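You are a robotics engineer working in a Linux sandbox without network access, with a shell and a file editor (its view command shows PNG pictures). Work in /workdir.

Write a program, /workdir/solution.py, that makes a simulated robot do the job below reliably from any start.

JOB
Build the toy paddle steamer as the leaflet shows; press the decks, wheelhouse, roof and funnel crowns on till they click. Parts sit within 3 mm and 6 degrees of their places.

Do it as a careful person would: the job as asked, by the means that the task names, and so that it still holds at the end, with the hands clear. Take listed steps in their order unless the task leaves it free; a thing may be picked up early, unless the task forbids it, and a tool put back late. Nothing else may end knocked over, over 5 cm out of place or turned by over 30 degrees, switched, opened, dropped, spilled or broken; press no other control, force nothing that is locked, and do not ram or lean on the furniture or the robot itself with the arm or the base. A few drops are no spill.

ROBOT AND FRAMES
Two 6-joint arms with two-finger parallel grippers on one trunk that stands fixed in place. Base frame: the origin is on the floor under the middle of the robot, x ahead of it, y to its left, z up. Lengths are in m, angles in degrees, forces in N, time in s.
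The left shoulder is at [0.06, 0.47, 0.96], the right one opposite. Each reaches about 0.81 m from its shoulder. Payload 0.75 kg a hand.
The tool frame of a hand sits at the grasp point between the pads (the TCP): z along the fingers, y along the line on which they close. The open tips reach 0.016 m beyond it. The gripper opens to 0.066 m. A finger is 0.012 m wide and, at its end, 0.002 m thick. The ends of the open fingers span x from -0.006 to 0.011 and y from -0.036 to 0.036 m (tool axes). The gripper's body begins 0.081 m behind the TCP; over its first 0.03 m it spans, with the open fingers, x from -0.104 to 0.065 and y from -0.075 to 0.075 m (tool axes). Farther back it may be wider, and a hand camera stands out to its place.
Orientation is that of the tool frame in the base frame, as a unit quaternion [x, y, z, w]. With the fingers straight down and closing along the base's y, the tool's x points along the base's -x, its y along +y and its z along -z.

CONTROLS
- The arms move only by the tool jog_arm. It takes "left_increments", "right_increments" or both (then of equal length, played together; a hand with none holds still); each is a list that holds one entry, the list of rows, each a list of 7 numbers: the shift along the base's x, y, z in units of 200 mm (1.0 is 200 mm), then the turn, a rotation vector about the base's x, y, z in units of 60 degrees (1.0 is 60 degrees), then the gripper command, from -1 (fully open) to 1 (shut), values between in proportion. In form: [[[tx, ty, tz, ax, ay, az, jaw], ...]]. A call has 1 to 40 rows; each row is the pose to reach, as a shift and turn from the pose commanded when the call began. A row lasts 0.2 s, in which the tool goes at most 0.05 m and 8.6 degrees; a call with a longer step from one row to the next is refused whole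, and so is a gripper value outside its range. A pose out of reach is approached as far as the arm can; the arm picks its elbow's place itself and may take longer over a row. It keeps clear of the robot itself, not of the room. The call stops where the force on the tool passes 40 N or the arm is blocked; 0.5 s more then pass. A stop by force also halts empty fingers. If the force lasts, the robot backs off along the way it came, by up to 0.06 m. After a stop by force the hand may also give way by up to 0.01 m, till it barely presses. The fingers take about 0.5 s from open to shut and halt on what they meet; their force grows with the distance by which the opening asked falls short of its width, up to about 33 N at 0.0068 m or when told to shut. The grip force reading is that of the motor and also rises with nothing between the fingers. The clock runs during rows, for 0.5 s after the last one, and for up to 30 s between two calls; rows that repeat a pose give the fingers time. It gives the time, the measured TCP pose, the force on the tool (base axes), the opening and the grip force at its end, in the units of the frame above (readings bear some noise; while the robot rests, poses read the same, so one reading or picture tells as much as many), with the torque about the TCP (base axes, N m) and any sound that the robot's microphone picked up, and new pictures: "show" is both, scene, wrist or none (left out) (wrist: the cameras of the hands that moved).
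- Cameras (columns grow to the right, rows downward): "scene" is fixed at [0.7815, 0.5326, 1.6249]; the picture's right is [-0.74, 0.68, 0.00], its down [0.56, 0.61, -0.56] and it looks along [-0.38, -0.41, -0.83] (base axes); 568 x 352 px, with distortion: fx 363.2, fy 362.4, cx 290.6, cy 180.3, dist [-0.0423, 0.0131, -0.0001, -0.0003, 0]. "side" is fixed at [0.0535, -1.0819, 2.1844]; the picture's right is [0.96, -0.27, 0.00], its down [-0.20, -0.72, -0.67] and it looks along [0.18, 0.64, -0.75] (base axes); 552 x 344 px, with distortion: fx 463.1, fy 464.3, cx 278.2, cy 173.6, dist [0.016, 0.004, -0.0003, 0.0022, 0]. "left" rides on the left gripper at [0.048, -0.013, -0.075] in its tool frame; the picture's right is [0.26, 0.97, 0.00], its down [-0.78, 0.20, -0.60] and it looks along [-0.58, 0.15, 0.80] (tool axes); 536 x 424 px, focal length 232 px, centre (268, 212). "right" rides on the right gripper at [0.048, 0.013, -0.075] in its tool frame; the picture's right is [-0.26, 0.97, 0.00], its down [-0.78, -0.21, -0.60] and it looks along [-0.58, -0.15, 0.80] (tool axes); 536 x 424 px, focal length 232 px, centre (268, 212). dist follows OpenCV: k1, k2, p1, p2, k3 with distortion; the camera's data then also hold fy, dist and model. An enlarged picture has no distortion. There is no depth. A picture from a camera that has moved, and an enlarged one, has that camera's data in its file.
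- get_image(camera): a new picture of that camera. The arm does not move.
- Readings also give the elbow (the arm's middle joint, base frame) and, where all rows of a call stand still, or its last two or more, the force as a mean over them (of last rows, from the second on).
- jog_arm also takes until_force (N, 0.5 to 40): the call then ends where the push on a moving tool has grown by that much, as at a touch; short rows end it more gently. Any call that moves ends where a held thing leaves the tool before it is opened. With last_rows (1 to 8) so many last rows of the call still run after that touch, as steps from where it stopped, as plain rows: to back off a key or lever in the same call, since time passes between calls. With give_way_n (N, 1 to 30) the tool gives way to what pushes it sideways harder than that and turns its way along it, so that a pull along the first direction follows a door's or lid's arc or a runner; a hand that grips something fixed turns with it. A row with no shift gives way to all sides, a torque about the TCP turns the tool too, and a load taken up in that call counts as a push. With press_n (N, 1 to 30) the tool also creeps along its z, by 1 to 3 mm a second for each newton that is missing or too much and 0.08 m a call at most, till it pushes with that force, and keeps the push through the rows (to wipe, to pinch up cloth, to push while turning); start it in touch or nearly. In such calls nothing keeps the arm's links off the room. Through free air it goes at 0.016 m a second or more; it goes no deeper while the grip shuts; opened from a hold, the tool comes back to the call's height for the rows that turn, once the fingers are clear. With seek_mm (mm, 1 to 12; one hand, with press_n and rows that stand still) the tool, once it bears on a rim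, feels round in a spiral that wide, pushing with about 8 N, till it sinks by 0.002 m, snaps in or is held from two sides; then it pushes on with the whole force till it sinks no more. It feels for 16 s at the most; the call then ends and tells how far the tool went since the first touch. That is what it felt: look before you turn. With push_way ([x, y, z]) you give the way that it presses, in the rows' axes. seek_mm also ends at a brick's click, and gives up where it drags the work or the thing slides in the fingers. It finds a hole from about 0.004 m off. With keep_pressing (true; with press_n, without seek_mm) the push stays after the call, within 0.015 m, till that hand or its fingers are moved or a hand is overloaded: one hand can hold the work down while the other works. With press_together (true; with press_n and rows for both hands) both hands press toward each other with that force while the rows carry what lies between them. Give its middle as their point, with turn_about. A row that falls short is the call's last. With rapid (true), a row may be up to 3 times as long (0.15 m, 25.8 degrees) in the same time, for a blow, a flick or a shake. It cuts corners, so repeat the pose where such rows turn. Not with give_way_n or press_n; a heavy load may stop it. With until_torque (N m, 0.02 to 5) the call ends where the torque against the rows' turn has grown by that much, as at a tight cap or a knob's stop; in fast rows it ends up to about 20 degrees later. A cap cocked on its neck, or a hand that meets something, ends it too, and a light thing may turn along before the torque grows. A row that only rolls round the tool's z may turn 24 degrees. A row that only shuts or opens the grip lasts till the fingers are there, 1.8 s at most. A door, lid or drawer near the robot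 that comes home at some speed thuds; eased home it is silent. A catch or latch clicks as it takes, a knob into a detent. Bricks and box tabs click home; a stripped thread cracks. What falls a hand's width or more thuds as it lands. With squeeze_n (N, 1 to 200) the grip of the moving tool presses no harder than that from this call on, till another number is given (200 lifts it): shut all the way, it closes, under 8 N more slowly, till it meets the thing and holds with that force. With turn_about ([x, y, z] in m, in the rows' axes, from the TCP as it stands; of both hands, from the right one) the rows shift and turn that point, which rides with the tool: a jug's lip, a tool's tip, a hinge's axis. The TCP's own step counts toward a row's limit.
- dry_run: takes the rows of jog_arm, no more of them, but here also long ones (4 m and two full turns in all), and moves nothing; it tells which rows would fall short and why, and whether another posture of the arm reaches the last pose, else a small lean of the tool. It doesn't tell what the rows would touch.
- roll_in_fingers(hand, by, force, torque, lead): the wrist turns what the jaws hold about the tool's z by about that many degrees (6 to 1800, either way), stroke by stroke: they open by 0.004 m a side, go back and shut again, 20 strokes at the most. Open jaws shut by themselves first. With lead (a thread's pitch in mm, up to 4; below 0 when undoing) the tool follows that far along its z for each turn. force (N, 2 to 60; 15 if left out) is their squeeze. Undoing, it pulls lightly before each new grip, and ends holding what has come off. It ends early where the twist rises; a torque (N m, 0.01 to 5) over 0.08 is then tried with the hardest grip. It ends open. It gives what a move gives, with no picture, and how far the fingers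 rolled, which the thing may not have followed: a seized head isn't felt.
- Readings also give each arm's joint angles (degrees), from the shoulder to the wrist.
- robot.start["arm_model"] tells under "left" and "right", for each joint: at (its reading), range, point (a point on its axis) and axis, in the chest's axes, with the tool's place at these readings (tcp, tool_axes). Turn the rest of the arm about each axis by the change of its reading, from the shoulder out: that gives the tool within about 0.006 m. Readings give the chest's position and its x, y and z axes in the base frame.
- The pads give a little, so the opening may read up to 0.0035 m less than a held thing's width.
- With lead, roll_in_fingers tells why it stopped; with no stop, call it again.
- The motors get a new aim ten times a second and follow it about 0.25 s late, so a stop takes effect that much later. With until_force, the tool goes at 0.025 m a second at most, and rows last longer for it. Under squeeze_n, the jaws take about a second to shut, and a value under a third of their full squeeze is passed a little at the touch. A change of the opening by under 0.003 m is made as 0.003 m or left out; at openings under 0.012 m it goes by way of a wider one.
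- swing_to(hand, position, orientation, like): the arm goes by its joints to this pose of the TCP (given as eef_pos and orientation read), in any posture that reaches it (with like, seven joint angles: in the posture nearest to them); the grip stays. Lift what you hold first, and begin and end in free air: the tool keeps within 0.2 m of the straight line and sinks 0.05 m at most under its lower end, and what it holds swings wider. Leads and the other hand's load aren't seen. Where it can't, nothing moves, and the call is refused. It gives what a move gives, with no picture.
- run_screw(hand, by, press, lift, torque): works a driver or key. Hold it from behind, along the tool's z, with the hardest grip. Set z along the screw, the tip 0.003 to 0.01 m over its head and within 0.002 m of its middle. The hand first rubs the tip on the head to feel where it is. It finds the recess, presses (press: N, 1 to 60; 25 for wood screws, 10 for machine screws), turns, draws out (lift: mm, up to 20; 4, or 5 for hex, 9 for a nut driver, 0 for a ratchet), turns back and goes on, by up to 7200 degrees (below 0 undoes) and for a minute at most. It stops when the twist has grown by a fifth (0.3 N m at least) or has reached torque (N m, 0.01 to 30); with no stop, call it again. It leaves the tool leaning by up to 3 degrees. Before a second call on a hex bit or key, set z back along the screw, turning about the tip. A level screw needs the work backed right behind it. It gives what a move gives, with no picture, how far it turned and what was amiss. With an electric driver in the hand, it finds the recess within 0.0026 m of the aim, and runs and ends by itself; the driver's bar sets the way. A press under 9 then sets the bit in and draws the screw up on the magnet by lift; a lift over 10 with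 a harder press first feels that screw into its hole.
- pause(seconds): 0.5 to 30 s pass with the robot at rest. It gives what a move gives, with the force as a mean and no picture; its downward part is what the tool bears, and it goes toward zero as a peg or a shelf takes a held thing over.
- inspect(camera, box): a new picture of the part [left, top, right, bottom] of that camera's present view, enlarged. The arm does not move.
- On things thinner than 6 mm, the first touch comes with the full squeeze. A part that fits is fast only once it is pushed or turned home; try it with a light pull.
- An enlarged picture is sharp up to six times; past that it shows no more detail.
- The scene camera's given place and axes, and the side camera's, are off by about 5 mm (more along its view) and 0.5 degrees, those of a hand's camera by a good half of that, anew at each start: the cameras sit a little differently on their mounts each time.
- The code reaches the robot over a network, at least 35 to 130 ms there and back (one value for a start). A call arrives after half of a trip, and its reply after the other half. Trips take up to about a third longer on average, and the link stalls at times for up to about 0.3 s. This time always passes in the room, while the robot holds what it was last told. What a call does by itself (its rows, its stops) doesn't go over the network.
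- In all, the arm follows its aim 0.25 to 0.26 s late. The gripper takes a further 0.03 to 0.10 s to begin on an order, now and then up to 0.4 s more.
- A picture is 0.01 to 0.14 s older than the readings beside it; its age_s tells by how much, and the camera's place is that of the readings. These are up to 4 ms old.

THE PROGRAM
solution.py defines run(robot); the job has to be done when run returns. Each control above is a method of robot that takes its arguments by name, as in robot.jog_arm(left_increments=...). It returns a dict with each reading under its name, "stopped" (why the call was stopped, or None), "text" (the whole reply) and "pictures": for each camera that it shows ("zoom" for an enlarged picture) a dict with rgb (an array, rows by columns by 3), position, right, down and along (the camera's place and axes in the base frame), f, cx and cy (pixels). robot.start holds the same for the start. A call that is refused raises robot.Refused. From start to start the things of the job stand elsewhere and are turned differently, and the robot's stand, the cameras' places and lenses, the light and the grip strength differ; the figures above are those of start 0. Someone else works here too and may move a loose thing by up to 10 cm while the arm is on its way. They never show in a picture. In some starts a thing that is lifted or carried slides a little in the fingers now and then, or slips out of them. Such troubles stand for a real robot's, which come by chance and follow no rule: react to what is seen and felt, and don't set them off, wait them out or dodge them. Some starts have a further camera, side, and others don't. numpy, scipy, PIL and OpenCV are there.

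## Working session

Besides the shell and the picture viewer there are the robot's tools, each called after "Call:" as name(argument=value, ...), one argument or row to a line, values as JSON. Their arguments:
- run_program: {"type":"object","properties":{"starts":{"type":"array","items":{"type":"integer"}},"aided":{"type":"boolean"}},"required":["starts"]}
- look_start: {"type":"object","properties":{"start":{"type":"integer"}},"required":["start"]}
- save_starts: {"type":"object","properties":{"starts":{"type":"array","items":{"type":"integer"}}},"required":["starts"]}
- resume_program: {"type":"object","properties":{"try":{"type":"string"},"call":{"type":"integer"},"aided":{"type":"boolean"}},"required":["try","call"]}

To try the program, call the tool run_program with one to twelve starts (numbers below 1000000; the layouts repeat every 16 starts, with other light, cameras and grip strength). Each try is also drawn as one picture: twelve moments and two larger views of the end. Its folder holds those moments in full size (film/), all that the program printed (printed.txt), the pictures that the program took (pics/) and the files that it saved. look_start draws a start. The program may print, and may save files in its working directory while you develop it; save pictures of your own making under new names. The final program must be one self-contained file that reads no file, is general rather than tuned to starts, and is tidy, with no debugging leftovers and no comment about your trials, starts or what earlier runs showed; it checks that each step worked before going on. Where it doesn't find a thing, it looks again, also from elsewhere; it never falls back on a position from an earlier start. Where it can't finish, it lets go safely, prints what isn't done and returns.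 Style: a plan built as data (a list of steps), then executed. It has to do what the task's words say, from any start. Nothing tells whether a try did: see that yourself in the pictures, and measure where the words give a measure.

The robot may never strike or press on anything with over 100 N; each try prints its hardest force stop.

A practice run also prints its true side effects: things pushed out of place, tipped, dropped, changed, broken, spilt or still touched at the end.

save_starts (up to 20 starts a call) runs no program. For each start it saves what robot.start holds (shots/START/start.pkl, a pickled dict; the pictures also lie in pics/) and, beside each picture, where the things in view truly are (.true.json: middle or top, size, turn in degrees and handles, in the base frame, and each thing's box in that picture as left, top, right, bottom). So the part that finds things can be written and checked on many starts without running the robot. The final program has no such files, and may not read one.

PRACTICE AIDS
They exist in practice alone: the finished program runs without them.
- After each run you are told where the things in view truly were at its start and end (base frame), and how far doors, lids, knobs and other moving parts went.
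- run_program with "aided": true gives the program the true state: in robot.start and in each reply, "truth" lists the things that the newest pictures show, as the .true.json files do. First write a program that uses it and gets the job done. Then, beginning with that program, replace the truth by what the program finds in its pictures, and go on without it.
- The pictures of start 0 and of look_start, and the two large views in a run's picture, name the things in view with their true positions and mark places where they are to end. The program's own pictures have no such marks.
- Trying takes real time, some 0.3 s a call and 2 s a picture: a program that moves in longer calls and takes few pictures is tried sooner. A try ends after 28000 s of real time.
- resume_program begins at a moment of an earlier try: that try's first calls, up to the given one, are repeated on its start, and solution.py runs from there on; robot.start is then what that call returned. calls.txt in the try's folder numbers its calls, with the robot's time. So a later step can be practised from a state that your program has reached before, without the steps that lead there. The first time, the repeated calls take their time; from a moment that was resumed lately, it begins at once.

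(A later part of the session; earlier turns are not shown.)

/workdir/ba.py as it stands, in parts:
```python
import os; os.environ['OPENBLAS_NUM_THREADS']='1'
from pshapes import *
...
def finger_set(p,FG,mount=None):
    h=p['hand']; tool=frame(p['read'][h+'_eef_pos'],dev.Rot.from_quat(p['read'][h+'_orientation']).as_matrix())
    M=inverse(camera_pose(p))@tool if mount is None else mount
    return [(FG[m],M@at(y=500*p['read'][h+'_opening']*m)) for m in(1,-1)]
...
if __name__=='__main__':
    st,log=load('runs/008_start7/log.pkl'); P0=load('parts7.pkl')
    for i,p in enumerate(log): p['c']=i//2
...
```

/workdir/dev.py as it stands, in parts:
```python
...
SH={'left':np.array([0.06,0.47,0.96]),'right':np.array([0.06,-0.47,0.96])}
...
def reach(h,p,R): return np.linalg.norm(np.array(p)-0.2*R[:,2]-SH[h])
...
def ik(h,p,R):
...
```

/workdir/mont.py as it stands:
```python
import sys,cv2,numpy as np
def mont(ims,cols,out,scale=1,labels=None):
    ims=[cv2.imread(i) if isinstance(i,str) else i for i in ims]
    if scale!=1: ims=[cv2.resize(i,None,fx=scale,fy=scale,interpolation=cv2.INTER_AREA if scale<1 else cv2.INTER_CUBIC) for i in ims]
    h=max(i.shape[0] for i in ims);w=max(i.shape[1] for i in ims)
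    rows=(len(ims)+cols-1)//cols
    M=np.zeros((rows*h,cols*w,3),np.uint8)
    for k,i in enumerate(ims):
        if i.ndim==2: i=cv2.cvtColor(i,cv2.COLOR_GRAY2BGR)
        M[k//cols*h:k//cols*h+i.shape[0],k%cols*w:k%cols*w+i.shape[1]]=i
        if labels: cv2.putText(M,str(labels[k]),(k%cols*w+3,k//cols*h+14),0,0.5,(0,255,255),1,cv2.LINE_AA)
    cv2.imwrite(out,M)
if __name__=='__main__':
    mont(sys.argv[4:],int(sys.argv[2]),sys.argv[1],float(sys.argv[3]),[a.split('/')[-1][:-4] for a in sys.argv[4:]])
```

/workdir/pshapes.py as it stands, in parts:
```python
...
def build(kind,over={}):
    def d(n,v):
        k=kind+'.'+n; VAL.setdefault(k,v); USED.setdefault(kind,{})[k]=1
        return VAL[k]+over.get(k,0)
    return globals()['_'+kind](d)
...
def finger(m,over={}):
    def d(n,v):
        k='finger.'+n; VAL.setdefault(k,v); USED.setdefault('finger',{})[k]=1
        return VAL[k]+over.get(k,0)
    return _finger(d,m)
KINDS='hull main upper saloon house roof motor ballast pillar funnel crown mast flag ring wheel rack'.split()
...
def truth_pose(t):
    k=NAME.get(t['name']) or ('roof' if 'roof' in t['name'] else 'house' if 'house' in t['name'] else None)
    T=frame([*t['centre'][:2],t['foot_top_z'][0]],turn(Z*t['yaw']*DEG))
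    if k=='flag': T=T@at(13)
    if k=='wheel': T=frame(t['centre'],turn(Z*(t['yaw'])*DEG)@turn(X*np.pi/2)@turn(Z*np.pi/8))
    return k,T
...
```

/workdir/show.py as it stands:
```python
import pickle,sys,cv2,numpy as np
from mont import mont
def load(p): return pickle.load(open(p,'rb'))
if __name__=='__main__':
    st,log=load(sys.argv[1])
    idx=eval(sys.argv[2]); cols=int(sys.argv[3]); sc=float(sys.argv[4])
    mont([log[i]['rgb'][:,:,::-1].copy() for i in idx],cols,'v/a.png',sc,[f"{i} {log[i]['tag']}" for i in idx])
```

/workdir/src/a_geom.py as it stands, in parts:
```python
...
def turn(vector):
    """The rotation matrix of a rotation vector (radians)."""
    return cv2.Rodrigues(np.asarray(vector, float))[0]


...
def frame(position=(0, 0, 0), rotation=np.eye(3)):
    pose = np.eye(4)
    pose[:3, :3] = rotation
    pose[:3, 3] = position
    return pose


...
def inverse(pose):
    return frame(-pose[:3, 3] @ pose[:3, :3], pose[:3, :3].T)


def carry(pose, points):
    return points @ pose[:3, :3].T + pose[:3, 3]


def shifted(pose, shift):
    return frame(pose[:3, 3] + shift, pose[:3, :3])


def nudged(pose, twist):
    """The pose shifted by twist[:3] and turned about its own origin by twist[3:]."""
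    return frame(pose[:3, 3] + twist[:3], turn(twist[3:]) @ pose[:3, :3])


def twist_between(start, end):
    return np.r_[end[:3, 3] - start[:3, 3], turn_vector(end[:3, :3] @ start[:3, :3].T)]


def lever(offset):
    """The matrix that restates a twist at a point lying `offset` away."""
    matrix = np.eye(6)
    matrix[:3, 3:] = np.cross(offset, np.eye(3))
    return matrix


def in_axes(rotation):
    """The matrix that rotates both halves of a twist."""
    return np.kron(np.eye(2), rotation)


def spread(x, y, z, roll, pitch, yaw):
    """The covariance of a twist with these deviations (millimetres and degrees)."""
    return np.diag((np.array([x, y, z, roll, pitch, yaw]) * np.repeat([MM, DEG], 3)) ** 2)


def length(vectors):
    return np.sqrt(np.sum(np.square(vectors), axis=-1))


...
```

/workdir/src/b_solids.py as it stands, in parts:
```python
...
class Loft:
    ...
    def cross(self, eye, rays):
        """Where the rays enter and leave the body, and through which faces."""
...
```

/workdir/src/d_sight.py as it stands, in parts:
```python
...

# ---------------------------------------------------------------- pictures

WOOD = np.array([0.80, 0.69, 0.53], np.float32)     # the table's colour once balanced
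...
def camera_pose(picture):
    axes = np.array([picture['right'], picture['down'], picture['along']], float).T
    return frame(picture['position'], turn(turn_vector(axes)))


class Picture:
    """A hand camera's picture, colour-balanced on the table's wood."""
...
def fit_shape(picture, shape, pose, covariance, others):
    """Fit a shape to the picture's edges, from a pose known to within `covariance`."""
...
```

View /workdir/v/a.png

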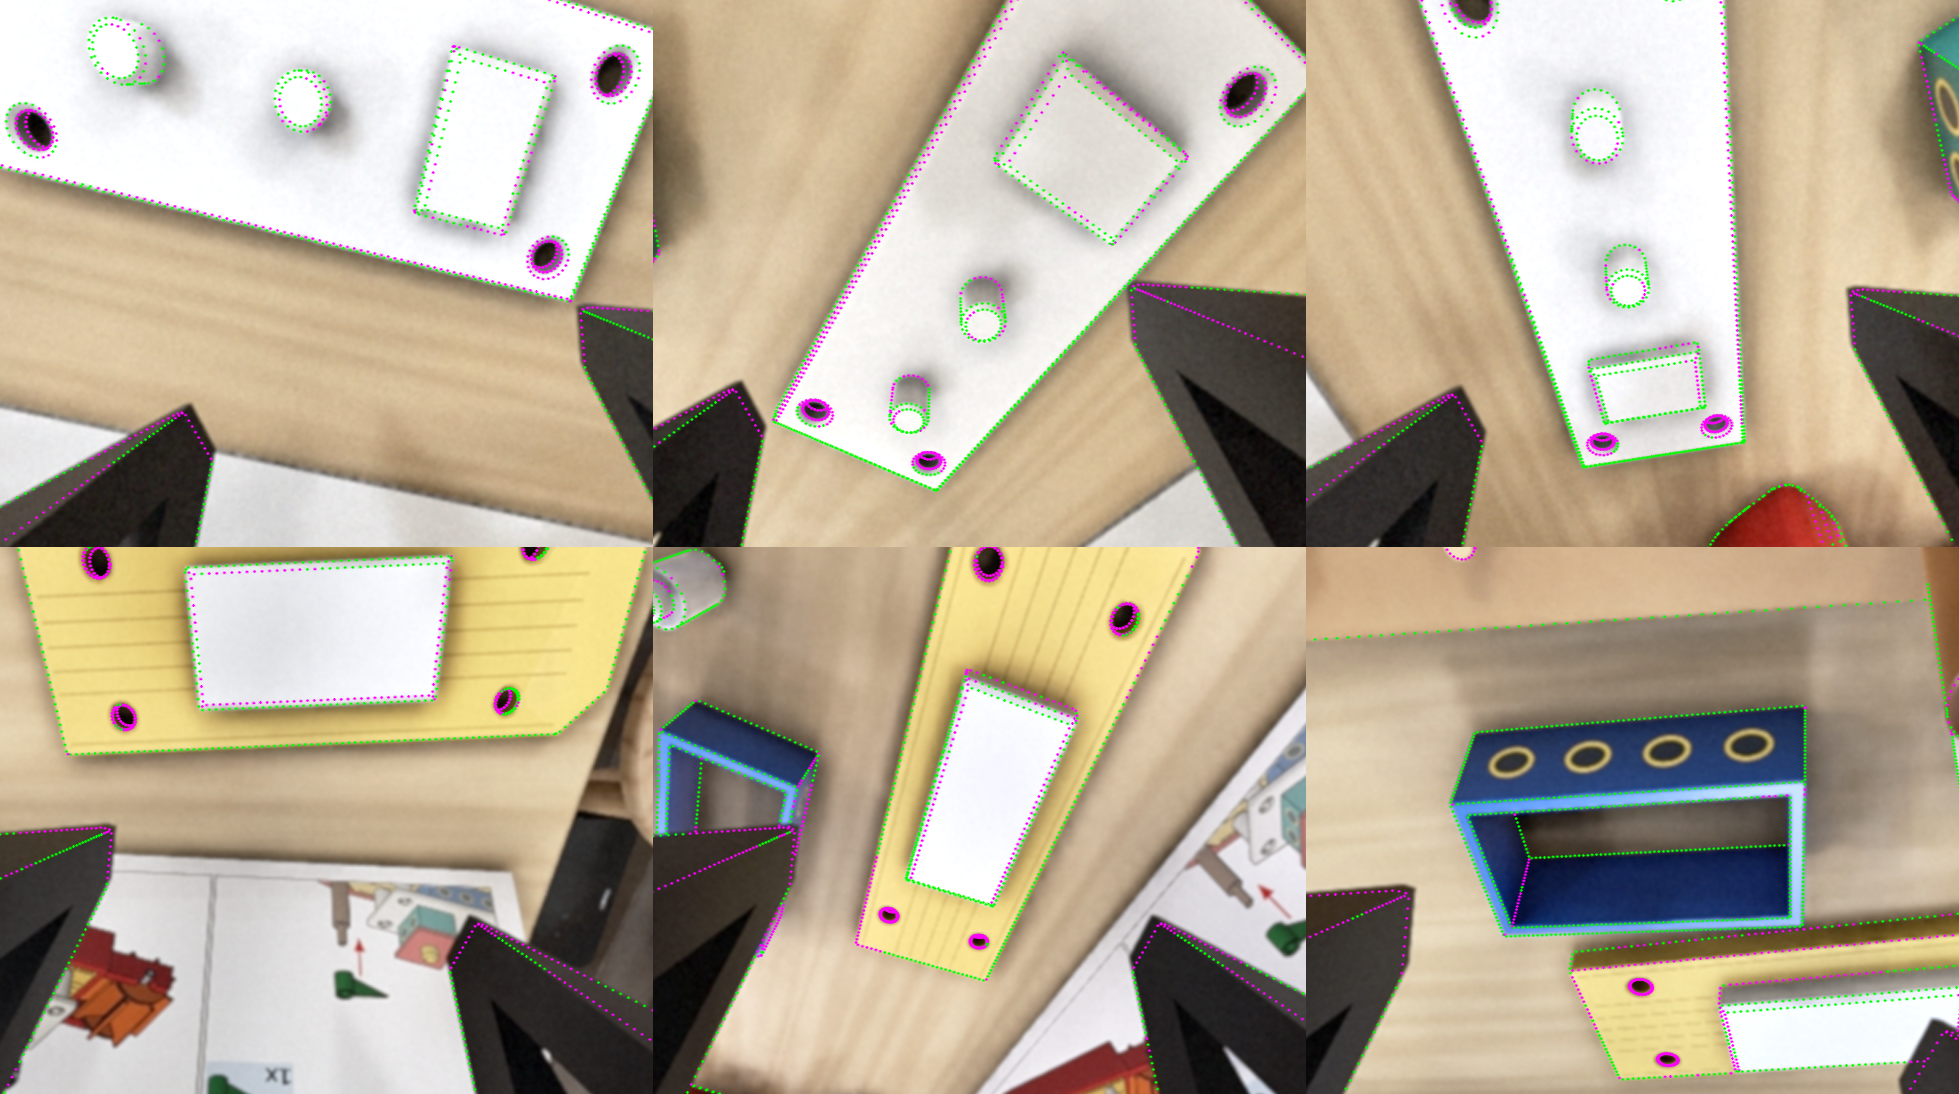

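```bash
cd /workdir && cat > cal.py <<'EOF'
from pshapes import *
from show import *
import dev
from scipy.optimize import least_squares
np.set_printoptions(suppress=True,linewidth=200,precision=2)
TOOL=np.array([[0,0,1.],[0,1,0],[-1,0,0]])
def chain(h,q):
    R=np.eye(3); p=dev.SH[h].copy(); ax=[];pt=[]
    for a,v,off in zip((Z,Y,Y,X,Y,X),q,((0,0,0),(0.05955,0,.3),(.3,0,0),(0,0,0),(0,0,0),(.1998,0,0))):
        ax.append(R@a);pt.append(p);R=R@turn(a*v);p=p+R@np.array(off)
    return frame(p,R@TOOL),np.array(ax),np.array(pt)
def toq(h,q):
    m=-1 if h=='left' else 1
    return np.radians([m*q[0],q[1],q[3]-90,m*q[4],q[5],m*q[6]])
def mount(h):
    m=1 if h=='left' else -1
    return camera_pose(dict(position=(0.0473,-m*0.013,-0.0736),right=(m*0.256,0.9667,0),down=(-0.776,m*0.2055,-0.5965),along=(-0.5765,m*0.1527,0.8027)))
def torque(h,q):
    T,ax,pt=chain(h,q); e,w=pt[2],pt[3]
    ms=[(1,0.8,pt[0]+.75*(e-pt[0])),(2,.74,e+.62*(w-e)),(5,.75,w+0.105*T[:3,2]-0.012*T[:3,0])]
    return np.array([sum(ax[j]@np.cross(c-pt[j],-9.81*m*Z) for last,m,c in ms if j<=last) for j in range(6)])
def entry(p,true):
    h=p['hand']; T=camera_pose(p)@inverse(mount(h)); q=toq(h,dev.ik(h,T[:3,3],T[:3,:3])); qc=dev.ik(h,*p['cmd'][h])
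    return dict(h=h,q=q,true=true,tau=torque(h,q),err=toq(h,qc)-q,read=camera_pose(p))
def fit(D,terms,show=True):
    h=D[0]['h']
    def res(x,pr=True):
        r=[]
        for d in D:
            dq=x[6:12].copy()
            for k,(n,f,s) in enumerate(terms): dq=dq+x[18+6*k:24+6*k]*f(d)
            T=chain(h,d['q']+dq*DEG)[0]@nudged(mount(h),x[:6]*np.repeat([MM,DEG],3)); T=shifted(T,x[12:15]*MM)
            piv=carry(T,np.array([0,-.03,.15])); r.append(lever(piv-T[:3,3])@twist_between(T,d['true'])/np.repeat([MM,DEG],3))
        r=np.array(r)
        if not pr: return r
        return np.r_[(r/np.array([d['sd'] for d in D])).ravel(),x[:18]/np.repeat([3,.3,2,2,.5,1],3),np.concatenate([x[18+6*k:24+6*k]/t[2] for k,t in enumerate(terms)]+[[]])]
    o=least_squares(res,np.zeros(18+6*len(terms)),loss='soft_l1'); r=res(o.x,False)
    if show:
        print(h,[t[0] for t in terms],'cost',round(o.cost),'mad',1.48*np.median(abs(r),0),'\n   mount',o.x[:6],'off',o.x[6:12],'base',o.x[12:15])
        for k,t in enumerate(terms): print('   ',t[0],o.x[18+6*k:24+6*k])
    return r,o.x
if __name__=='__main__':
    st,log=load('runs/008_start7/log.pkl'); parts,cams,m=load('ba7.pkl')
    for h in('right','left'):
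        D=[entry(p,c) for p,c in zip(log[::2],cams) if p['hand']==h]; tags=[p['tag'] for p in log[::2] if p['hand']==h]
        for a,b,t in zip([D[0]]+D,D,tags): b['dir']=np.tanh((b['q']-a['q'])/.01); b['sd']=np.repeat([.3,.1],3)
        fit(D,[]); G=('grav',lambda d:d['tau'],3); fit(D,[G]); fit(D,[G,('dir',lambda d:d['dir'],1)])
        r,x=fit(D,[G,('dir',lambda d:d['dir'],1),('sgn',lambda d:np.tanh(d['tau']/.03),1)])
EOF
python3 cal.py
```

```text
right [] cost 124 mad [0.46 0.33 0.39 0.14 0.11 0.09] 
   mount [ 1.63  0.26 -1.4  -0.22 -0.11 -0.02] off [-0.63  0.02 -0.06  1.9   0.58 -0.99] base [ 1.71 -2.64  0.16]
right ['grav'] cost 108 mad [0.24 0.32 0.46 0.16 0.14 0.09] 
   mount [ 1.69  0.29 -1.87 -0.2  -0.11 -0.02] off [-0.6   0.05  0.5   1.91  0.76 -0.97] base [ 1.05 -3.57  0.1 ]
    grav [ 0.    0.03 -0.33  0.03  0.17 -0.39]
right ['grav', 'dir'] cost 107 mad [0.28 0.26 0.45 0.17 0.15 0.09] 
   mount [ 1.67  0.24 -2.05 -0.19 -0.11 -0.02] off [-0.61  0.09  0.46  1.92  0.73 -0.98] base [ 0.99 -3.45  0.12]
    grav [-0.    0.03 -0.31  0.2   0.11 -0.25]
    dir [-0.   -0.01  0.    0.04  0.    0.01]
right ['grav', 'dir', 'sgn'] cost 105 mad [0.2  0.3  0.4  0.16 0.16 0.09] 
   mount [ 1.37  0.24 -2.48 -0.19 -0.22 -0.02] off [-0.62  0.15  0.46  1.92  0.66 -0.99] base [ 0.85 -3.46  0.18]
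    grav [-0.    0.03 -0.35 -0.17  0.03 -0.  ]
    dir [-0.   -0.01 -0.    0.01 -0.01 -0.02]
    sgn [-0.    0.04  0.11  0.15  0.13 -0.03]
left [] cost 95 mad [0.19 0.19 0.23 0.11 0.12 0.09] 
   mount [ 1.38 -3.55 -3.25 -0.2   0.09 -0.01] off [-0.09  0.   -0.01  0.31  0.15 -1.5 ] base [0.59 0.18 0.01]
left ['grav'] cost 89 mad [0.18 0.21 0.23 0.1  0.1  0.09] 
   mount [ 1.41 -3.54 -2.97 -0.19  0.08 -0.01] off [-0.08  0.16  0.16  0.31  0.15 -1.49] base [0.27 0.31 0.61]
    grav [-0.   -0.01 -0.09  0.05  0.11 -0.44]
left ['grav', 'dir'] cost 88 mad [0.24 0.22 0.26 0.09 0.08 0.09] 
   mount [ 1.4  -3.51 -2.93 -0.2   0.07 -0.01] off [-0.08  0.15  0.11  0.3   0.17 -1.49] base [0.28 0.32 0.55]
    grav [ 0.   -0.01 -0.07  0.06  0.07 -0.29]
    dir [ 0.01 -0.   -0.01  0.   -0.04  0.01]
left ['grav', 'dir', 'sgn'] cost 87 mad [0.25 0.24 0.24 0.09 0.09 0.07] 
   mount [ 1.38 -3.52 -2.99 -0.2   0.06 -0.01] off [-0.08  0.13  0.08  0.31  0.15 -1.49] base [0.29 0.31 0.58]
    grav [ 0.   -0.01 -0.07 -0.25  0.05 -0.18]
    dir [ 0.01 -0.   -0.02 -0.01 -0.04 -0.01]
    sgn [-0.    0.03  0.02  0.04  0.01 -0.39]
```

```bash
cd /workdir && python3 - <<'EOF'
from cal import *
import glob
def rel(pic,r,h): return twist_between(mount(h),inverse(frame(r[h+'_eef_pos'],dev.Rot.from_quat(r[h+'_orientation']).as_matrix()))@camera_pose(pic))/np.repeat([MM,DEG],3)
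for h in('left','right'):
    A=[]
    for f in glob.glob('shots/*/start.pkl'):
        s=load(f); A.append(rel(s['pictures'][h],s,h))
    print(h,np.mean(A,0),np.std(A,0))
    for f in('runs/008_start7','runs/015_start4'):
        st,log=load(f+'/log.pkl'); A=[rel(p,p['read'],h) for p in log if p['hand']==h]; print(f,np.mean(A,0),np.std(A,0))
print(np.array([rel(p,p['read'],'right') for p in log[:12]]))
print(s['arm_model']['left'])
EOF
```

```text
left [-0.37  0.54 -0.17  0.02 -0.02 -0.03] [0.15 0.19 0.2  0.06 0.05 0.06]
runs/008_start7 [-0.32  0.57 -0.27  0.03  0.   -0.05] [0.18 0.19 0.16 0.1  0.09 0.04]
runs/015_start4 [-0.33  0.54 -0.28  0.    0.04  0.04] [0.24 0.1  0.11 0.05 0.06 0.08]
right [ 0.04  0.69  0.17  0.02 -0.03  0.02] [0.22 0.18 0.18 0.08 0.05 0.06]
runs/008_start7 [ 0.02  0.68  0.17 -0.01  0.02 -0.04] [0.18 0.17 0.15 0.09 0.08 0.04]
runs/015_start4 [-0.04  0.68  0.1   0.01  0.02  0.03] [0.23 0.2  0.15 0.05 0.05 0.04]
[[-0.17  0.56  0.33  0.05  0.06 -0.05]
 [-0.17  0.56  0.33  0.05  0.06 -0.05]
 [ 0.29  0.77  0.06  0.08  0.01 -0.03]
 [ 0.29  0.77  0.06  0.08  0.01 -0.03]
 [ 0.15  0.62  0.1   0.07 -0.01  0.1 ]
 [ 0.15  0.62  0.1   0.07 -0.01  0.1 ]
 [ 0.08  0.89 -0.11  0.04  0.09  0.06]
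 [ 0.08  0.89 -0.11  0.04  0.09  0.06]
 [-0.04  0.58  0.2  -0.   -0.04  0.03]
 [-0.04  0.58  0.2  -0.   -0.04  0.03]
 [-0.01  0.98  0.29  0.12 -0.04  0.06]
 [-0.01  0.98  0.29  0.12 -0.04  0.06]]
{'at': [44.07, 21.98, 0.0, 78.88, -0.02, 80.63, 43.92], 'range': [[-175.0, 175.0], [-104.0, 70.0], [0.0, 0.0], [2.0, 178.0], [-175.0, 175.0], [-105.0, 126.0], [-175.0, 175.0]], 'point': [[0.06, 0.47, -0.048], [0.06, 0.47, 0.0], [0.06, 0.47, 0.0], [0.1804, 0.3535, 0.2559], [0.3215, 0.2169, 0.2182], [0.3921, 0.1486, 0.1993], [0.3901, 0.1505, 0.0946]], 'axis': [[0.0, 0.0, -1.0], [0.6955, 0.7185, 0.0], [0.0, 0.0, 0.0], [0.6955, 0.7185, 0.0], [-0.7056, 0.683, 0.1885], [0.6956, 0.7185, 0.0004], [0.0184, -0.0184, 0.9997]], 'slides': [False, False, False, False, False, False, False], 'tcp': [0.3885, 0.1523, -0.0003], 'tool_axes': [[-0.9998, 0.0017, 0.0177], [0.002, 0.9998, 0.0184], [-0.0176, 0.0184, -0.9997]]}
```

```bash
cd /workdir && cat > src/e_belief.py <<'EOF'
from d_sight import *


# ---------------------------------------------------------------- arm kinematics

SHOULDERS = {'left': np.array([0.06, 0.47, 0.96]), 'right': np.array([0.06, -0.47, 0.96])}
AXES = (Z, Y, Y, X, Y, X)
LINKS = np.array([(0, 0, 0), (0.05955, 0, 0.3), (0.3, 0, 0), (0, 0, 0), (0, 0, 0), (0.1998, 0, 0)])
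TOOL_AXES = np.array([[0, 0, 1.0], [0, 1, 0], [-1, 0, 0]])


def forward(side, angles):
    """The tool's pose at these joint angles, and its twist for each joint's turn."""
    point, rotation, axes, points = SHOULDERS[side], np.eye(3), [], []
    for axis, angle, link in zip(AXES, angles, LINKS):
        axes.append(rotation @ axis)
        points.append(point)
        rotation = rotation @ turn(axis * angle)
        point = point + rotation @ link
    return frame(point, rotation @ TOOL_AXES), np.c_[np.cross(axes, point - points), axes].T


def joints_for(side, poses):
    """The joint angles for one tool pose or a stack of them; NaN where out of reach."""
    wrist = poses[..., :3, 3] - LINKS[5, 0] * poses[..., :3, 2] - SHOULDERS[side]
    span, upper, fore = length(wrist), length(LINKS[1]), LINKS[2, 0]
    crook = math.atan2(LINKS[1, 0], LINKS[1, 2])
    with np.errstate(invalid='ignore'):
        bend = np.arccos((span ** 2 - upper ** 2 - fore ** 2) / (2 * upper * fore))
        rise = np.arccos((span ** 2 + upper ** 2 - fore ** 2) / (2 * span * upper))
    waist = np.arctan2(wrist[..., 1], wrist[..., 0])
    shoulder = math.pi / 2 - crook - rise - np.arcsin(wrist[..., 2] / span)
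    elbow = bend + crook - math.pi / 2
    dip = shoulder + elbow
    ahead = np.stack([np.cos(waist) * np.cos(dip), np.sin(waist) * np.cos(dip), -np.sin(dip)], -1)
    beside = np.stack([-np.sin(waist), np.cos(waist), 0 * waist], -1)
    rest = np.stack([ahead, beside, np.cross(ahead, beside)], -2) @ poses[..., :3, :3] @ TOOL_AXES.T
    return np.stack([waist, shoulder, elbow,
                     np.arctan2(rest[..., 1, 0], -rest[..., 2, 0]),
                     np.arccos(np.clip(rest[..., 0, 0], -1, 1)),
                     np.arctan2(rest[..., 0, 1], rest[..., 0, 2])], -1)


# ---------------------------------------------------------------- what is believed

class Belief:
    """One Kalman filter over the arms' errors, the table's height and all things' poses."""

    def __init__(self):
        self.mean, self.covariance = np.zeros(0), np.zeros((0, 0))

    def new_slot(self):
        self.mean, self.covariance = np.pad(self.mean, (0, 6)), np.pad(self.covariance, (0, 6))
        return slice(len(self.mean) - 6, len(self.mean))

    def reset(self, slot, covariance):
        self.mean[slot] = self.covariance[slot] = self.covariance[:, slot] = 0
        self.covariance[slot, slot] = covariance

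    def absorb(self, observer, node, pose, information, pull=np.zeros(6)):
        """Take in a measurement of the node's pose in the observer's frame."""
        prior = self.mean
        for _ in range(2):
            expected, rates = node.seen_from(observer)
            shared = self.covariance @ rates.T
            gain = shared @ np.linalg.inv(np.eye(6) + information @ rates @ shared)
            miss = twist_between(pose, expected) + rates @ (prior - self.mean)
            self.mean = prior + gain @ (pull - information @ miss)
        reduced = self.covariance - gain @ information @ shared.T
        self.covariance = (reduced + reduced.T) / 2


class Node:
    """A frame whose pose in its parent's frame is a base pose and an uncertain twist."""

    def __init__(self, belief, parent, base, covariance):
        self.belief, self.slot = belief, belief.new_slot()
        self.put(parent, base, covariance)

    def put(self, parent, base, covariance):
        self.parent, self.base = parent, base
        self.belief.reset(self.slot, covariance)

    @property
    def local(self):
        return nudged(self.base, self.belief.mean[self.slot])

    @property
    def pose(self):
        return self.parent.pose @ self.local if self.parent else self.local

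    def rates(self):
        """The frame's twist for a change of each entry of the belief."""
        rates = np.zeros((6, len(self.belief.mean)))
        if not self.parent:
            rates[:, self.slot] = np.eye(6)
            return rates
        rotation = self.parent.pose[:3, :3]
        rates[:, self.slot] = in_axes(rotation)
        return rates + lever(rotation @ self.local[:3, 3]) @ self.parent.rates()

    def seen_from(self, other):
        """The frame's pose in another frame, and the rates of that."""
        own, theirs = self.pose, other.pose
        rates = self.rates() - lever(own[:3, 3] - theirs[:3, 3]) @ other.rates()
        return inverse(theirs) @ own, in_axes(theirs[:3, :3].T) @ rates

    def doubt_from(self, other):
        """The frame's pose in another frame, and the covariance of that."""
        pose, rates = self.seen_from(other)
        return pose, rates @ self.belief.covariance @ rates.T

    def loosen(self, covariance):
        self.belief.covariance[self.slot, self.slot] += covariance

    def attach(self, parent):
        """From now on ride with another frame, from the present pose."""
        pose, rates = self.seen_from(parent)
        shared = rates @ self.belief.covariance
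        self.parent, self.base = parent, pose
        self.belief.mean[self.slot] = 0
        self.belief.covariance[self.slot], self.belief.covariance[:, self.slot] = shared, shared.T
        self.belief.covariance[self.slot, self.slot] = shared @ rates.T


class Linkage(Node):
    """An arm's tool frame: its joints stand at their readings plus uncertain offsets."""

    def __init__(self, belief, side):
        super().__init__(belief, None, None, np.diag((np.array([1, 1, 1, 2, 2, 2]) * DEG) ** 2))
        self.side, self.angles, self.cache = side, np.zeros(6), (None, None)

    @property
    def offsets(self):
        return self.belief.mean[self.slot]

    def solved(self):
        angles = self.angles + self.offsets
        if not np.array_equal(angles, self.cache[0]):
            self.cache = angles, forward(self.side, angles)
        return self.cache[1]

    @property
    def pose(self):
        return self.solved()[0]

    def rates(self):
        rates = np.zeros((6, len(self.belief.mean)))
        rates[:, self.slot] = self.solved()[1]
        return rates
EOF
cat > t2.py <<'EOF'
import os; os.environ['OPENBLAS_NUM_THREADS']='1'
from pshapes import *
from e_belief import *
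from show import *
import cal
def mount(h):
    m=1 if h=='left' else -1
    return camera_pose(dict(position=(0.04695,-.01245,-.0738) if m>0 else (.0473,.01368,-.07345),right=(m*0.256,0.9667,0),down=(-0.776,m*0.2055,-0.5965),along=(-0.5765,m*0.1527,0.8027)))
U=np.repeat([MM,DEG],3)
if __name__=='__main__':
  SH={k:build(k) for k in KINDS}; FG={m:finger(m) for m in(1,-1)}; out={}
  for s in eval(sys.argv[1]):
    st,log=load(f'runs/01{6+s//8}_start{s}/log.pkl')
    parts=[truth_pose(t) for t in log[0]['truth'] if t['tilt']<3 or 'wheel' in t['name']]; z=parts[0][1][2,3]
    parts.append(('rack',[T for k,T in parts if k=='mast'][0]@at(z=-4)))
    B=Belief(); table=Node(B,None,at(z=z*1e3),spread(0,0,5,0,0,0)); A={}
    for h in('left','right'):
        L=Linkage(B,h); tool=Node(B,L,at(),spread(0,0,0,0,0,0)); A[h]=(L,tool,Node(B,tool,mount(h),spread(3,3,4,.3,.3,.3)))
    N=[(k,Node(B,table,inverse(table.pose)@T,spread(3,3,.1,.05,.05,0 if k in('pillar','funnel','crown','mast','ring') else 2) if k!='wheel' else spread(3,3,.3,1,1,2))) for k,T in parts]
    order=sorted(range(len(N)),key=lambda j:-SH[N[j][0]].radius+(N[j][0]=='rack')); Q={}; W=[]
    for rep in range(2):
      for i,p in enumerate(log):
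        if rep==0 and i%24>8: continue
        L,tool,cam=A[p['hand']]; pic=Picture(p,WOOD)
        if i%4==0:
            L.angles=joints_for(p['hand'],camera_pose(p)@inverse(cam.base)); B.reset(tool.slot,spread(.3,.3,.3,.1,.1,.1))
        for j in order:
            k,n=N[j]; C=inverse(cam.pose); T,cov=n.doubt_from(cam)
            oth=[(SH[a],C@b.pose) for a,b in N if b is not n]+[(FG[m],C@tool.pose@at(y=33*m)) for m in(1,-1)]
            f=fit_shape(pic,SH[k],T,cov,oth)
            if f and len(f.outline.local)>40:
                Q.setdefault(k,[]).append(f.quality)
                if f.quality>.45: B.absorb(cam,n,f.pose,f.information*(1 if rep else .1),f.pull*(1 if rep else .1))
        if i%4==3 and rep: W.append(B.mean[tool.slot]/U)
    E=np.array([B.mean[n.slot][:2]/MM for k,n in N])
    print(s,'dz %.2f'%(B.mean[2]*1e3),'xy',E.mean(0),E.std(0),'wander',np.std(W,0))
    for h in A: print('   ',A[h][0].offsets/DEG,B.mean[A[h][2].slot]/U,'+-',np.sqrt(np.diag(B.covariance))[A[h][2].slot]/U)
    out[s]=dict(mount={h:A[h][2].local for h in A},off={h:A[h][0].offsets for h in A},cov={h:B.covariance[A[h][2].slot,A[h][2].slot] for h in A},parts=[(k,n.pose) for k,n in N],z=table.pose[2,3])
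  pickle.dump(out,open(sys.argv[2],'wb'))
EOF
(python3 t2.py "range(8)" cal0.pkl > o0 &  python3 t2.py "range(8,16)" cal1.pkl > o1; wait); cat o0 o1
```

```text
0 dz -4.70 xy [-0.06 -2.03] [0.61 1.69] wander [0.13 0.15 0.14 0.06 0.04 0.07]
    [ 0.33 -0.29  0.52 -1.41 -0.47  3.74] [ 1.79  1.16  4.4  -0.1   0.03  0.05] +- [0.34 0.47 0.74 0.08 0.08 0.29]
    [-0.62  0.44 -0.5  -0.42  2.1  -1.33] [-3.84 -3.21  4.31 -0.05  0.22  0.13] +- [0.51 0.59 0.84 0.09 0.09 0.29]
1 dz -2.91 xy [ 1.72 -0.18] [0.46 1.29] wander [0.12 0.25 0.13 0.06 0.05 0.04]
    [-0.1   0.25 -0.17  0.37 -0.26  0.38] [ 0.75 -6.77  0.16 -0.01 -0.15  0.03] +- [0.37 0.46 0.76 0.08 0.08 0.29]
    [ 0.7   0.1  -0.24 -1.72 -0.42  1.66] [ 5.28 -1.21 -6.95 -0.23  0.28  0.02] +- [0.4  0.58 0.78 0.1  0.09 0.29]
2 dz 0.85 xy [3.74 0.38] [1.04 0.84] wander [0.24 0.31 0.23 0.08 0.04 0.05]
    [ 0.46 -0.29 -0.09 -1.32 -0.7   1.56] [1.88 0.6  0.36 0.22 0.2  0.09] +- [0.36 0.46 0.76 0.08 0.08 0.29]
    [-0.44 -0.25 -0.36  1.58 -0.52 -0.78] [ 0.62  0.2   0.08 -0.25  0.07 -0.02] +- [0.41 0.5  0.82 0.09 0.09 0.29]
3 dz -0.87 xy [5.65 0.92] [1.06 1.09] wander [0.18 0.36 0.25 0.07 0.05 0.03]
    [ 0.84 -0.97  0.86 -2.58 -2.3  -4.44] [-0.03 -0.09  3.88 -0.01 -0.69 -0.04] +- [0.41 0.55 0.8  0.09 0.09 0.29]
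    [-0.34  0.25 -0.7   1.79 -1.34  2.27] [ 1.23 -4.77 -1.72 -0.14 -0.27  0.18] +- [0.37 0.49 0.79 0.08 0.08 0.29]
4 dz -4.16 xy [ 2.63 -0.96] [0.63 0.98] wander [0.21 0.23 0.16 0.04 0.02 0.05]
    [ 0.59 -0.14  0.41 -1.77 -1.52  0.72] [ 1.9  -2.45 -1.45  0.2  -0.14  0.03] +- [0.37 0.49 0.75 0.08 0.08 0.29]
    [-0.06  0.25 -0.29 -0.54  0.21 -3.59] [-3.07 -0.55  3.26 -0.06  0.4  -0.06] +- [0.4  0.52 0.77 0.09 0.08 0.29]
5 dz 0.07 xy [5.27 1.68] [0.47 1.  ] wander [0.24 0.5  0.25 0.16 0.04 0.05]
    [-0.01 -0.37 -0.07  0.24 -1.2   0.44] [-2.29  1.82  4.59 -0.11 -0.1   0.04] +- [0.39 0.49 0.79 0.08 0.08 0.29]
    [-0.87 -0.47 -0.01  3.05 -1.97 -1.  ] [-2.32 -1.32  0.56 -0.31  0.16  0.01] +- [0.36 0.47 0.74 0.08 0.08 0.29]
6 dz -2.93 xy [ 1.58 -1.69] [1.22 0.77] wander [0.1  0.19 0.12 0.05 0.03 0.04]
    [-0.21  0.1  -0.07 -0.22 -1.06 -1.26] [ 2.53 -0.38  2.77  0.01 -0.   -0.04] +- [0.35 0.46 0.74 0.08 0.08 0.29]
    [-0.06  0.22 -0.27 -1.27  1.36  0.85] [ 1.59 -0.11 -1.16  0.03  0.21  0.03] +- [0.4  0.56 0.81 0.09 0.09 0.29]
7 dz -1.53 xy [-0.24  0.79] [0.77 0.87] wander [0.15 0.11 0.27 0.05 0.05 0.05]
    [-0.04 -0.19 -0.06  0.38  0.36 -1.31] [ 1.19 -3.05 -0.67 -0.12  0.2  -0.21] +- [0.36 0.46 0.79 0.08 0.08 0.29]
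    [-0.67  0.07 -0.41  1.64  0.91 -1.09] [ 1.41 -1.22 -0.15 -0.42  0.04  0.07] +- [0.55 0.73 0.9  0.11 0.1  0.29]
8 dz -1.20 xy [ 2.86 -2.84] [2.48 1.18] wander [0.27 0.32 0.29 0.09 0.05 0.11]
    [-0.76 -0.17  0.2   0.26 -2.31 -3.32] [ 3.16 -0.79 -0.27  0.19 -0.3  -0.19] +- [0.36 0.46 0.71 0.08 0.08 0.29]
    [-1.82  0.37 -1.25  3.19  3.3  -1.82] [ 0.05 -7.34  1.99 -0.65  0.07  0.1 ] +- [0.38 0.51 0.74 0.09 0.08 0.29]
9 dz 1.57 xy [1.79 0.86] [2.74 2.02] wander [0.11 0.18 0.25 0.06 0.04 0.06]
    [ 0.82 -0.25 -0.26 -1.14  1.1   0.96] [ 2.34  3.61 -2.16 -0.06 -0.02 -0.13] +- [0.36 0.49 0.82 0.08 0.08 0.29]
    [-1.35 -1.44  1.    4.53 -1.64  0.07] [ 3.77  0.37  0.35 -0.65 -0.43 -0.  ] +- [0.45 0.79 0.84 0.12 0.13 0.29]
10 dz -2.74 xy [ 2.57 -1.37] [0.81 0.72] wander [0.15 0.16 0.14 0.04 0.05 0.08]
    [-0.38 -0.24  0.55  0.21 -2.12 -0.49] [ 1.77  0.36  1.01 -0.23 -0.   -0.02] +- [0.38 0.51 0.73 0.08 0.08 0.29]
    [-1.01  0.13 -0.41  1.83  0.74 -1.08] [-0.6  -3.02 -1.69  0.1   0.27 -0.06] +- [0.36 0.47 0.71 0.08 0.08 0.29]
11 dz -0.91 xy [2.2  0.44] [1.87 1.69] wander [0.23 0.36 0.21 0.07 0.05 0.04]
    [ 0.57 -0.27  0.07 -1.3  -0.24  3.43] [-3.01  3.35  3.45  0.19 -0.11  0.18] +- [0.36 0.44 0.71 0.08 0.08 0.29]
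    [ 0.21  0.15 -0.83 -0.43  0.06 -1.08] [ 0.76 -5.58  2.08 -0.24 -0.01 -0.03] +- [0.37 0.51 0.76 0.09 0.08 0.29]
12 dz -2.73 xy [ 3.69 -0.32] [0.53 1.18] wander [0.19 0.4  0.18 0.1  0.04 0.06]
    [-0.29 -0.46  0.54 -0.23 -1.92  1.55] [-2.89  1.94  8.6   0.18 -0.08  0.17] +- [0.35 0.45 0.73 0.08 0.08 0.29]
    [-0.44  0.45 -1.06  0.37  1.17 -0.42] [ 2.79 -0.3  -1.1  -0.31  0.35 -0.02] +- [0.4  0.57 0.77 0.09 0.08 0.29]
13 dz -1.45 xy [4.41 0.75] [1.46 1.07] wander [0.14 0.35 0.17 0.06 0.06 0.05]
    [ 0.36 -0.07  0.29 -0.44 -1.34 -0.28] [ 0.09  0.18  2.61 -0.02 -0.07  0.03] +- [0.36 0.45 0.76 0.08 0.08 0.29]
    [ 0.56  0.43 -0.6  -1.   -1.73 -2.86] [ 0.34  0.49 -1.27 -0.22  0.03  0.04] +- [0.42 0.54 0.83 0.09 0.09 0.29]
14 dz -2.34 xy [0.7  4.39] [2.47 1.25] wander [0.17 0.33 0.13 0.07 0.05 0.03]
    [-0.17  0.8  -0.55  2.78  2.29  0.34] [-0.01 -1.72 -0.26 -0.07  0.07  0.03] +- [0.35 0.43 0.73 0.08 0.08 0.29]
    [ 0.21  0.21 -0.23  1.04 -1.52  5.56] [ 2.98 -2.64  0.26  0.11  0.31  0.17] +- [0.37 0.47 0.74 0.08 0.08 0.29]
15 dz -1.64 xy [2.59 0.85] [0.87 0.81] wander [0.12 0.33 0.24 0.07 0.07 0.06]
    [ 0.41 -0.24 -0.14 -0.92 -0.21  2.68] [ 0.79  0.91  2.87 -0.25  0.08  0.17] +- [0.35 0.46 0.74 0.08 0.08 0.29]
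    [-1.14  0.37 -1.26  3.35  1.   -4.06] [ 2.22 -6.43  4.86 -0.09 -0.19 -0.03] +- [0.4  0.52 0.77 0.09 0.09 0.29]
```

```bash
cd /workdir && cat > t3.py <<'EOF'
from t2 import *
import dev
# collect clean per-part measurements
SH={k:build(k) for k in KINDS}; FG={m:finger(m) for m in(1,-1)}; out={}
C0={**load('cal0.pkl'),**load('cal1.pkl')}
for s in eval(sys.argv[1]):
    st,log=load(f'runs/01{6+s//8}_start{s}/log.pkl'); c=C0[s]; M=[]
    truth=[truth_pose(t) for t in log[0]['truth'] if t['tilt']<3 or 'wheel' in t['name']]
    for i,p in enumerate(log):
        h=p['hand']; pic=Picture(p,WOOD); q=joints_for(h,camera_pose(p)@inverse(mount(h))); tool=forward(h,q+c['off'][h])[0]; C=inverse(tool@c['mount'][h])
        pl=[(SH[k],C@T) for k,T in c['parts']]+[(FG[m],C@tool@at(y=33*m)) for m in(1,-1)]
        for j,(k,T) in enumerate(truth):
            f=fit_shape(pic,*pl[j],spread(2,2,2,.4,.4,.4),pl[:j]+pl[j+1:])
            if f and len(f.outline.local)>60 and f.quality>.55 and k not in('ring','wheel'): M.append((i,h,q,j,f.pose,f.information,f.pull))
    out[s]=(truth,M)
pickle.dump(out,open(sys.argv[2],'wb'))
EOF
(python3 t3.py "range(8)" m0.pkl &  python3 t3.py "range(8,16)" m1.pkl; wait)
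cat > t4.py <<'EOF'
from t2 import *
D={**load('m0.pkl'),**load('m1.pkl')}; C0={**load('cal0.pkl'),**load('cal1.pkl')}
def solve(s,sg,sb,wander=(.15,.05)):
    truth,M=D[s]; n=len(truth); N=48+72+6*n+1; x=np.zeros(N)
    sd=np.r_[np.tile(np.r_[np.full(6,3*DEG),np.repeat([3,.3],3)*U,np.array(sg)*DEG+1e-9,np.array(sb)*U+1e-9],2),np.tile(np.repeat(wander,3)*U,12),np.concatenate([np.array([.3,.3,.05,.02,.02,.3])*U for k,T in truth]),.3*MM]
    for a,h in enumerate(('left','right')): x[24*a:24*a+6]=C0[s]['off'][h]
    for it in range(8):
        H=np.diag(1/sd**2); g=-x/sd**2; cost=np.sum((x/sd)**2); cache={}
        for i,h,q,j,T,I,b in M:
            a=24*(h=='right'); w=48+6*(i//4); pj=120+6*j
            if i not in cache:
                tau=cal.torque(h,q); tool,J=forward(h,q+x[a:a+6]+tau*x[a+12:a+18]); Lb=lever(tool[:3,3]-SHOULDERS[h]); tool=nudged(tool,x[w:w+6]+Lb@x[a+18:a+24]); cam=tool@nudged(mount(h),x[a+6:a+12])
                Jc=np.zeros((6,N)); L=lever(cam[:3,3]-tool[:3,3]); Jc[:,a:a+6]=L@J; Jc[:,a+12:a+18]=L@J*tau; Jc[:,w:w+6]=L; Jc[:,a+18:a+24]=L@Lb; Jc[:,a+6:a+12]=in_axes(tool[:3,:3]); cache[i]=cam,Jc
            cam,Jc=cache[i]; P=shifted(nudged(truth[j][1],x[pj:pj+6]),Z*x[-1]); R=-lever(P[:3,3]-cam[:3,3])@Jc; R[:,pj:pj+6]+=np.eye(6); R[2,-1]=1; R=in_axes(cam[:3,:3].T)@R
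            d=twist_between(T,inverse(cam)@P); c=max(0,d@I@d-2*b@d); k=1/(1+c/(10 if it>2 else 300)); cost+=10*np.log1p(c/10)
            H+=k*R.T@I@R; g+=k*R.T@(b-I@d)
        x+=np.linalg.solve(H,g)
    return cost,x,np.sqrt(np.diag(np.linalg.inv(H)))
if __name__=='__main__':
  for s in range(16):
    c0,x0,_=solve(s,[0]*6,[0]*6); c1,x1,e1=solve(s,[0,.3,.3,1,1,1],[0]*6); c2,x2,e2=solve(s,[0]*6,[3,3,3,.5,.5,0]); c3,x3,_=solve(s,[0,.3,.3,1,1,1],[3,3,3,.5,.5,0])
    print(s,len(D[s][1]),'cost %d grav %d base %d both %d'%(c0,c1,c2,c3))
    for a in(0,24): print('   off',x0[a:a+6]/DEG,'m',(x0[a+6:a+9])/MM,'g',x1[a+13:a+17]/DEG,'b',(x2[a+18:a+24]/U)[:5])
  print(e1[13:17]/DEG,e2[18:24]/U)
EOF
python3 t4.py
```

```text
0 113 cost 744 grav 722 base 605 both 604
   off [ 0.44 -0.28  0.3  -1.35 -0.16  3.81] m [1.31 1.67 1.24] g [ 0.01 -0.05 -0.03  0.13] b [-1.34  1.45  1.23 -0.19 -0.12]
   off [-0.53  0.51 -0.64 -0.31  2.2  -1.23] m [-5.91 -2.06  1.31] g [-0.03  0.04 -0.05 -1.29] b [ 8.42  1.3   0.55 -0.1   0.08]
1 121 cost 761 grav 722 base 634 both 622
   off [-0.17  0.08 -0.08  0.29 -0.17  0.37] m [ 0.8  -6.82 -1.55] g [-0.    0.04 -0.25 -0.11] b [-1.2   0.4   0.2   0.07 -0.07]
   off [ 0.6  -0.54  0.61 -1.55 -1.    1.55] m [ 5.49  0.52 -8.21] g [-0.03 -0.3  -0.25  1.6 ] b [-5.79  0.61 -0.8   0.03  0.47]
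2 111 cost 718 grav 661 base 522 both 514
   off [ 0.28 -0.55  0.51 -1.42 -1.06  1.59] m [2.49 0.43 0.14] g [-0.   -0.27  0.38  0.75] b [-3.91  1.48 -0.56 -0.08  0.36]
   off [-0.52 -0.71  0.72  1.91 -1.1  -0.73] m [ 1.71  1.74 -0.52] g [-0.02  0.26 -1.19  1.09] b [-5.04 -2.47 -1.12  0.33  0.24]
3 130 cost 1390 grav 1280 base 714 both 710
   off [ 0.44 -1.24  1.48 -2.19 -2.9  -4.7 ] m [ 1.53 -0.    2.4 ] g [-0.05 -0.25  0.22  1.69] b [-8.1   4.21  1.09 -0.28  0.79]
   off [-0.39 -0.39  0.68  2.23 -2.04  2.58] m [ 2.64 -3.66 -4.34] g [ 0.07 -0.34 -1.19  0.93] b [-10.78  -1.55   2.34   0.13   0.02]
4 126 cost 682 grav 662 base 576 both 572
   off [ 0.59 -0.39  0.57 -2.   -1.32  0.69] m [ 2.3  -2.2  -4.22] g [ 0.04  0.03 -0.59  0.09] b [-4.22  1.    2.54 -0.01 -0.29]
   off [ 0.12 -0.02 -0.05 -0.47  0.16 -3.57] m [-3.59 -0.47  1.01] g [ 0.01 -0.11  0.05 -0.  ] b [-1.64 -0.96  2.8  -0.04  0.18]
5 135 cost 1423 grav 1339 base 777 both 772
   off [-0.24 -0.63  0.72  0.01 -1.73  0.38] m [-1.49  0.24  3.42] g [-0.05 -0.05  0.07  1.23] b [-5.8   0.7   1.51  0.1   0.9 ]
   off [-0.72 -0.88  0.91  3.17 -2.39 -0.78] m [-0.64 -1.92 -0.2 ] g [ 0.05 -0.53  0.21  1.59] b [-10.26  -3.4    1.79   0.16   0.68]
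6 132 cost 689 grav 674 base 575 both 569
   off [ 0.   -0.31  0.31 -0.4  -1.01 -1.29] m [ 3.46 -0.94  1.35] g [ 0.03 -0.18 -0.26  0.46] b [-5.47  0.32  2.4  -0.01  0.01]
   off [ 0.04  0.08 -0.27 -1.13  1.35  0.71] m [ 0.73  0.67 -2.35] g [-0.02  0.09  0.17 -0.37] b [ 2.67 -1.72  2.98  0.06 -0.09]
7 128 cost 911 grav 861 base 838 both 817
   off [-0.16 -0.1  -0.18  0.44  0.39 -1.59] m [ 0.9  -2.91 -2.07] g [-0.01 -0.12  0.48  0.54] b [-0.78  0.51  0.67 -0.16  0.2 ]
   off [-0.73 -0.26  0.08  1.73  0.66 -0.99] m [ 1.01 -1.25 -0.56] g [ 0.13  0.14  1.49 -0.7 ] b [ 4.33 -4.37  3.12  0.17 -0.03]
8 126 cost 1388 grav 1291 base 909 both 897
   off [-0.44 -0.64  1.18 -0.06 -2.75 -3.65] m [ 5.06 -1.35 -2.64] g [ 0.06  0.01 -0.79  1.11] b [-8.43  1.6  -0.01  0.09 -0.23]
   off [-1.4   0.4  -1.29  3.13  3.23 -1.69] m [-1.6  -6.07  1.07] g [-0.08  0.19 -0.3  -0.71] b [ 5.12 -5.64  1.9   0.71 -0.08]
9 114 cost 1181 grav 1111 base 689 both 682
   off [ 0.49 -0.03 -0.29 -1.02  0.96  0.93] m [ 1.98  3.85 -2.31] g [-0.02  0.11  0.52  0.36] b [ 0.7   2.45 -0.89 -0.37 -0.05]
   off [-1.48 -1.65  2.2   4.98 -3.52  0.3 ] m [ 6.27 -1.7  -1.53] g [0.03 0.72 0.04 0.93] b [-9.59 -5.85  1.09  0.08  0.55]
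10 145 cost 854 grav 800 base 727 both 724
   off [-0.33 -0.68  1.02  0.04 -2.16 -0.55] m [ 2.98  0.23 -0.23] g [ 0.03  0.31 -0.47  0.97] b [-6.33  0.83  0.33 -0.06 -0.16]
   off [-0.81 -0.1  -0.17  1.92  0.66 -1.15] m [-0.61 -2.7  -3.19] g [ 0.03 -0.05 -0.37 -0.45] b [-0.49 -0.84  3.74  0.02 -0.03]
11 132 cost 896 grav 877 base 676 both 659
   off [ 0.38 -0.25  0.22 -1.32 -0.39  3.59] m [-2.77  3.3   1.78] g [0.02 0.02 0.   0.23] b [-0.84  2.02  0.05  0.    0.04]
   off [ 0.13 -0.24  0.21 -0.16 -0.65 -0.95] m [ 1.91 -4.08 -0.26] g [ 0.05 -0.36 -0.44 -0.03] b [-8.09 -0.59  7.1   0.07  0.31]
12 140 cost 1190 grav 1154 base 796 both 790
   off [-0.33 -0.77  0.97 -0.24 -2.24  1.7 ] m [-1.38  1.71  6.22] g [ 0.02 -0.51  0.16  1.17] b [-9.48  1.85  0.02 -0.2   0.43]
   off [-0.35  0.05 -0.45  0.6   0.85 -0.34] m [ 3.31  0.94 -2.83] g [-0.02  0.11  0.09  0.43] b [-1.29 -2.71  1.38  0.11  0.31]
13 137 cost 1024 grav 947 base 685 both 667
   off [ 0.04 -0.38  0.61 -0.54 -1.3  -0.27] m [1.26 0.46 2.  ] g [ 0.02 -0.25 -0.25  0.43] b [-5.11  1.07 -1.48 -0.23 -0.17]
   off [ 0.42 -0.44  0.88 -0.48 -2.45 -2.74] m [ 1.31  2.42 -2.48] g [-0.03 -0.05 -2.69  1.1 ] b [-9.05 -0.01 -0.37 -0.37  0.09]
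14 153 cost 1066 grav 1005 base 594 both 589
   off [-0.59  1.11 -1.18  2.8   2.62  0.49] m [-1.55 -2.32 -1.47] g [-0.    0.36 -0.59 -1.18] b [ 7.48 -1.42 -0.2   0.27 -0.5 ]
   off [-0.14 -0.42  0.81  1.27 -1.92  5.76] m [ 4.65 -3.26 -1.5 ] g [ 0.05 -0.13 -0.56  0.62] b [-8.68 -1.16  0.82  0.15 -0.2 ]
15 134 cost 1044 grav 1027 base 846 both 832
   off [ 0.26 -0.32  0.03 -0.92 -0.28  2.86] m [1.25 0.32 1.2 ] g [-0.   -0.27  0.37  0.59] b [-2.71  1.24  0.01  0.08  0.54]
   off [-1.27 -0.12 -0.41  3.64  0.58 -4.07] m [ 3.07 -4.94  3.47] g [ 0.01 -0.05 -0.81  0.07] b [-5.42 -3.69  2.79  0.42 -0.3 ]
[0.01 0.12 0.29 0.24] [0.64 0.41 1.33 0.1  0.11 0.  ]
```

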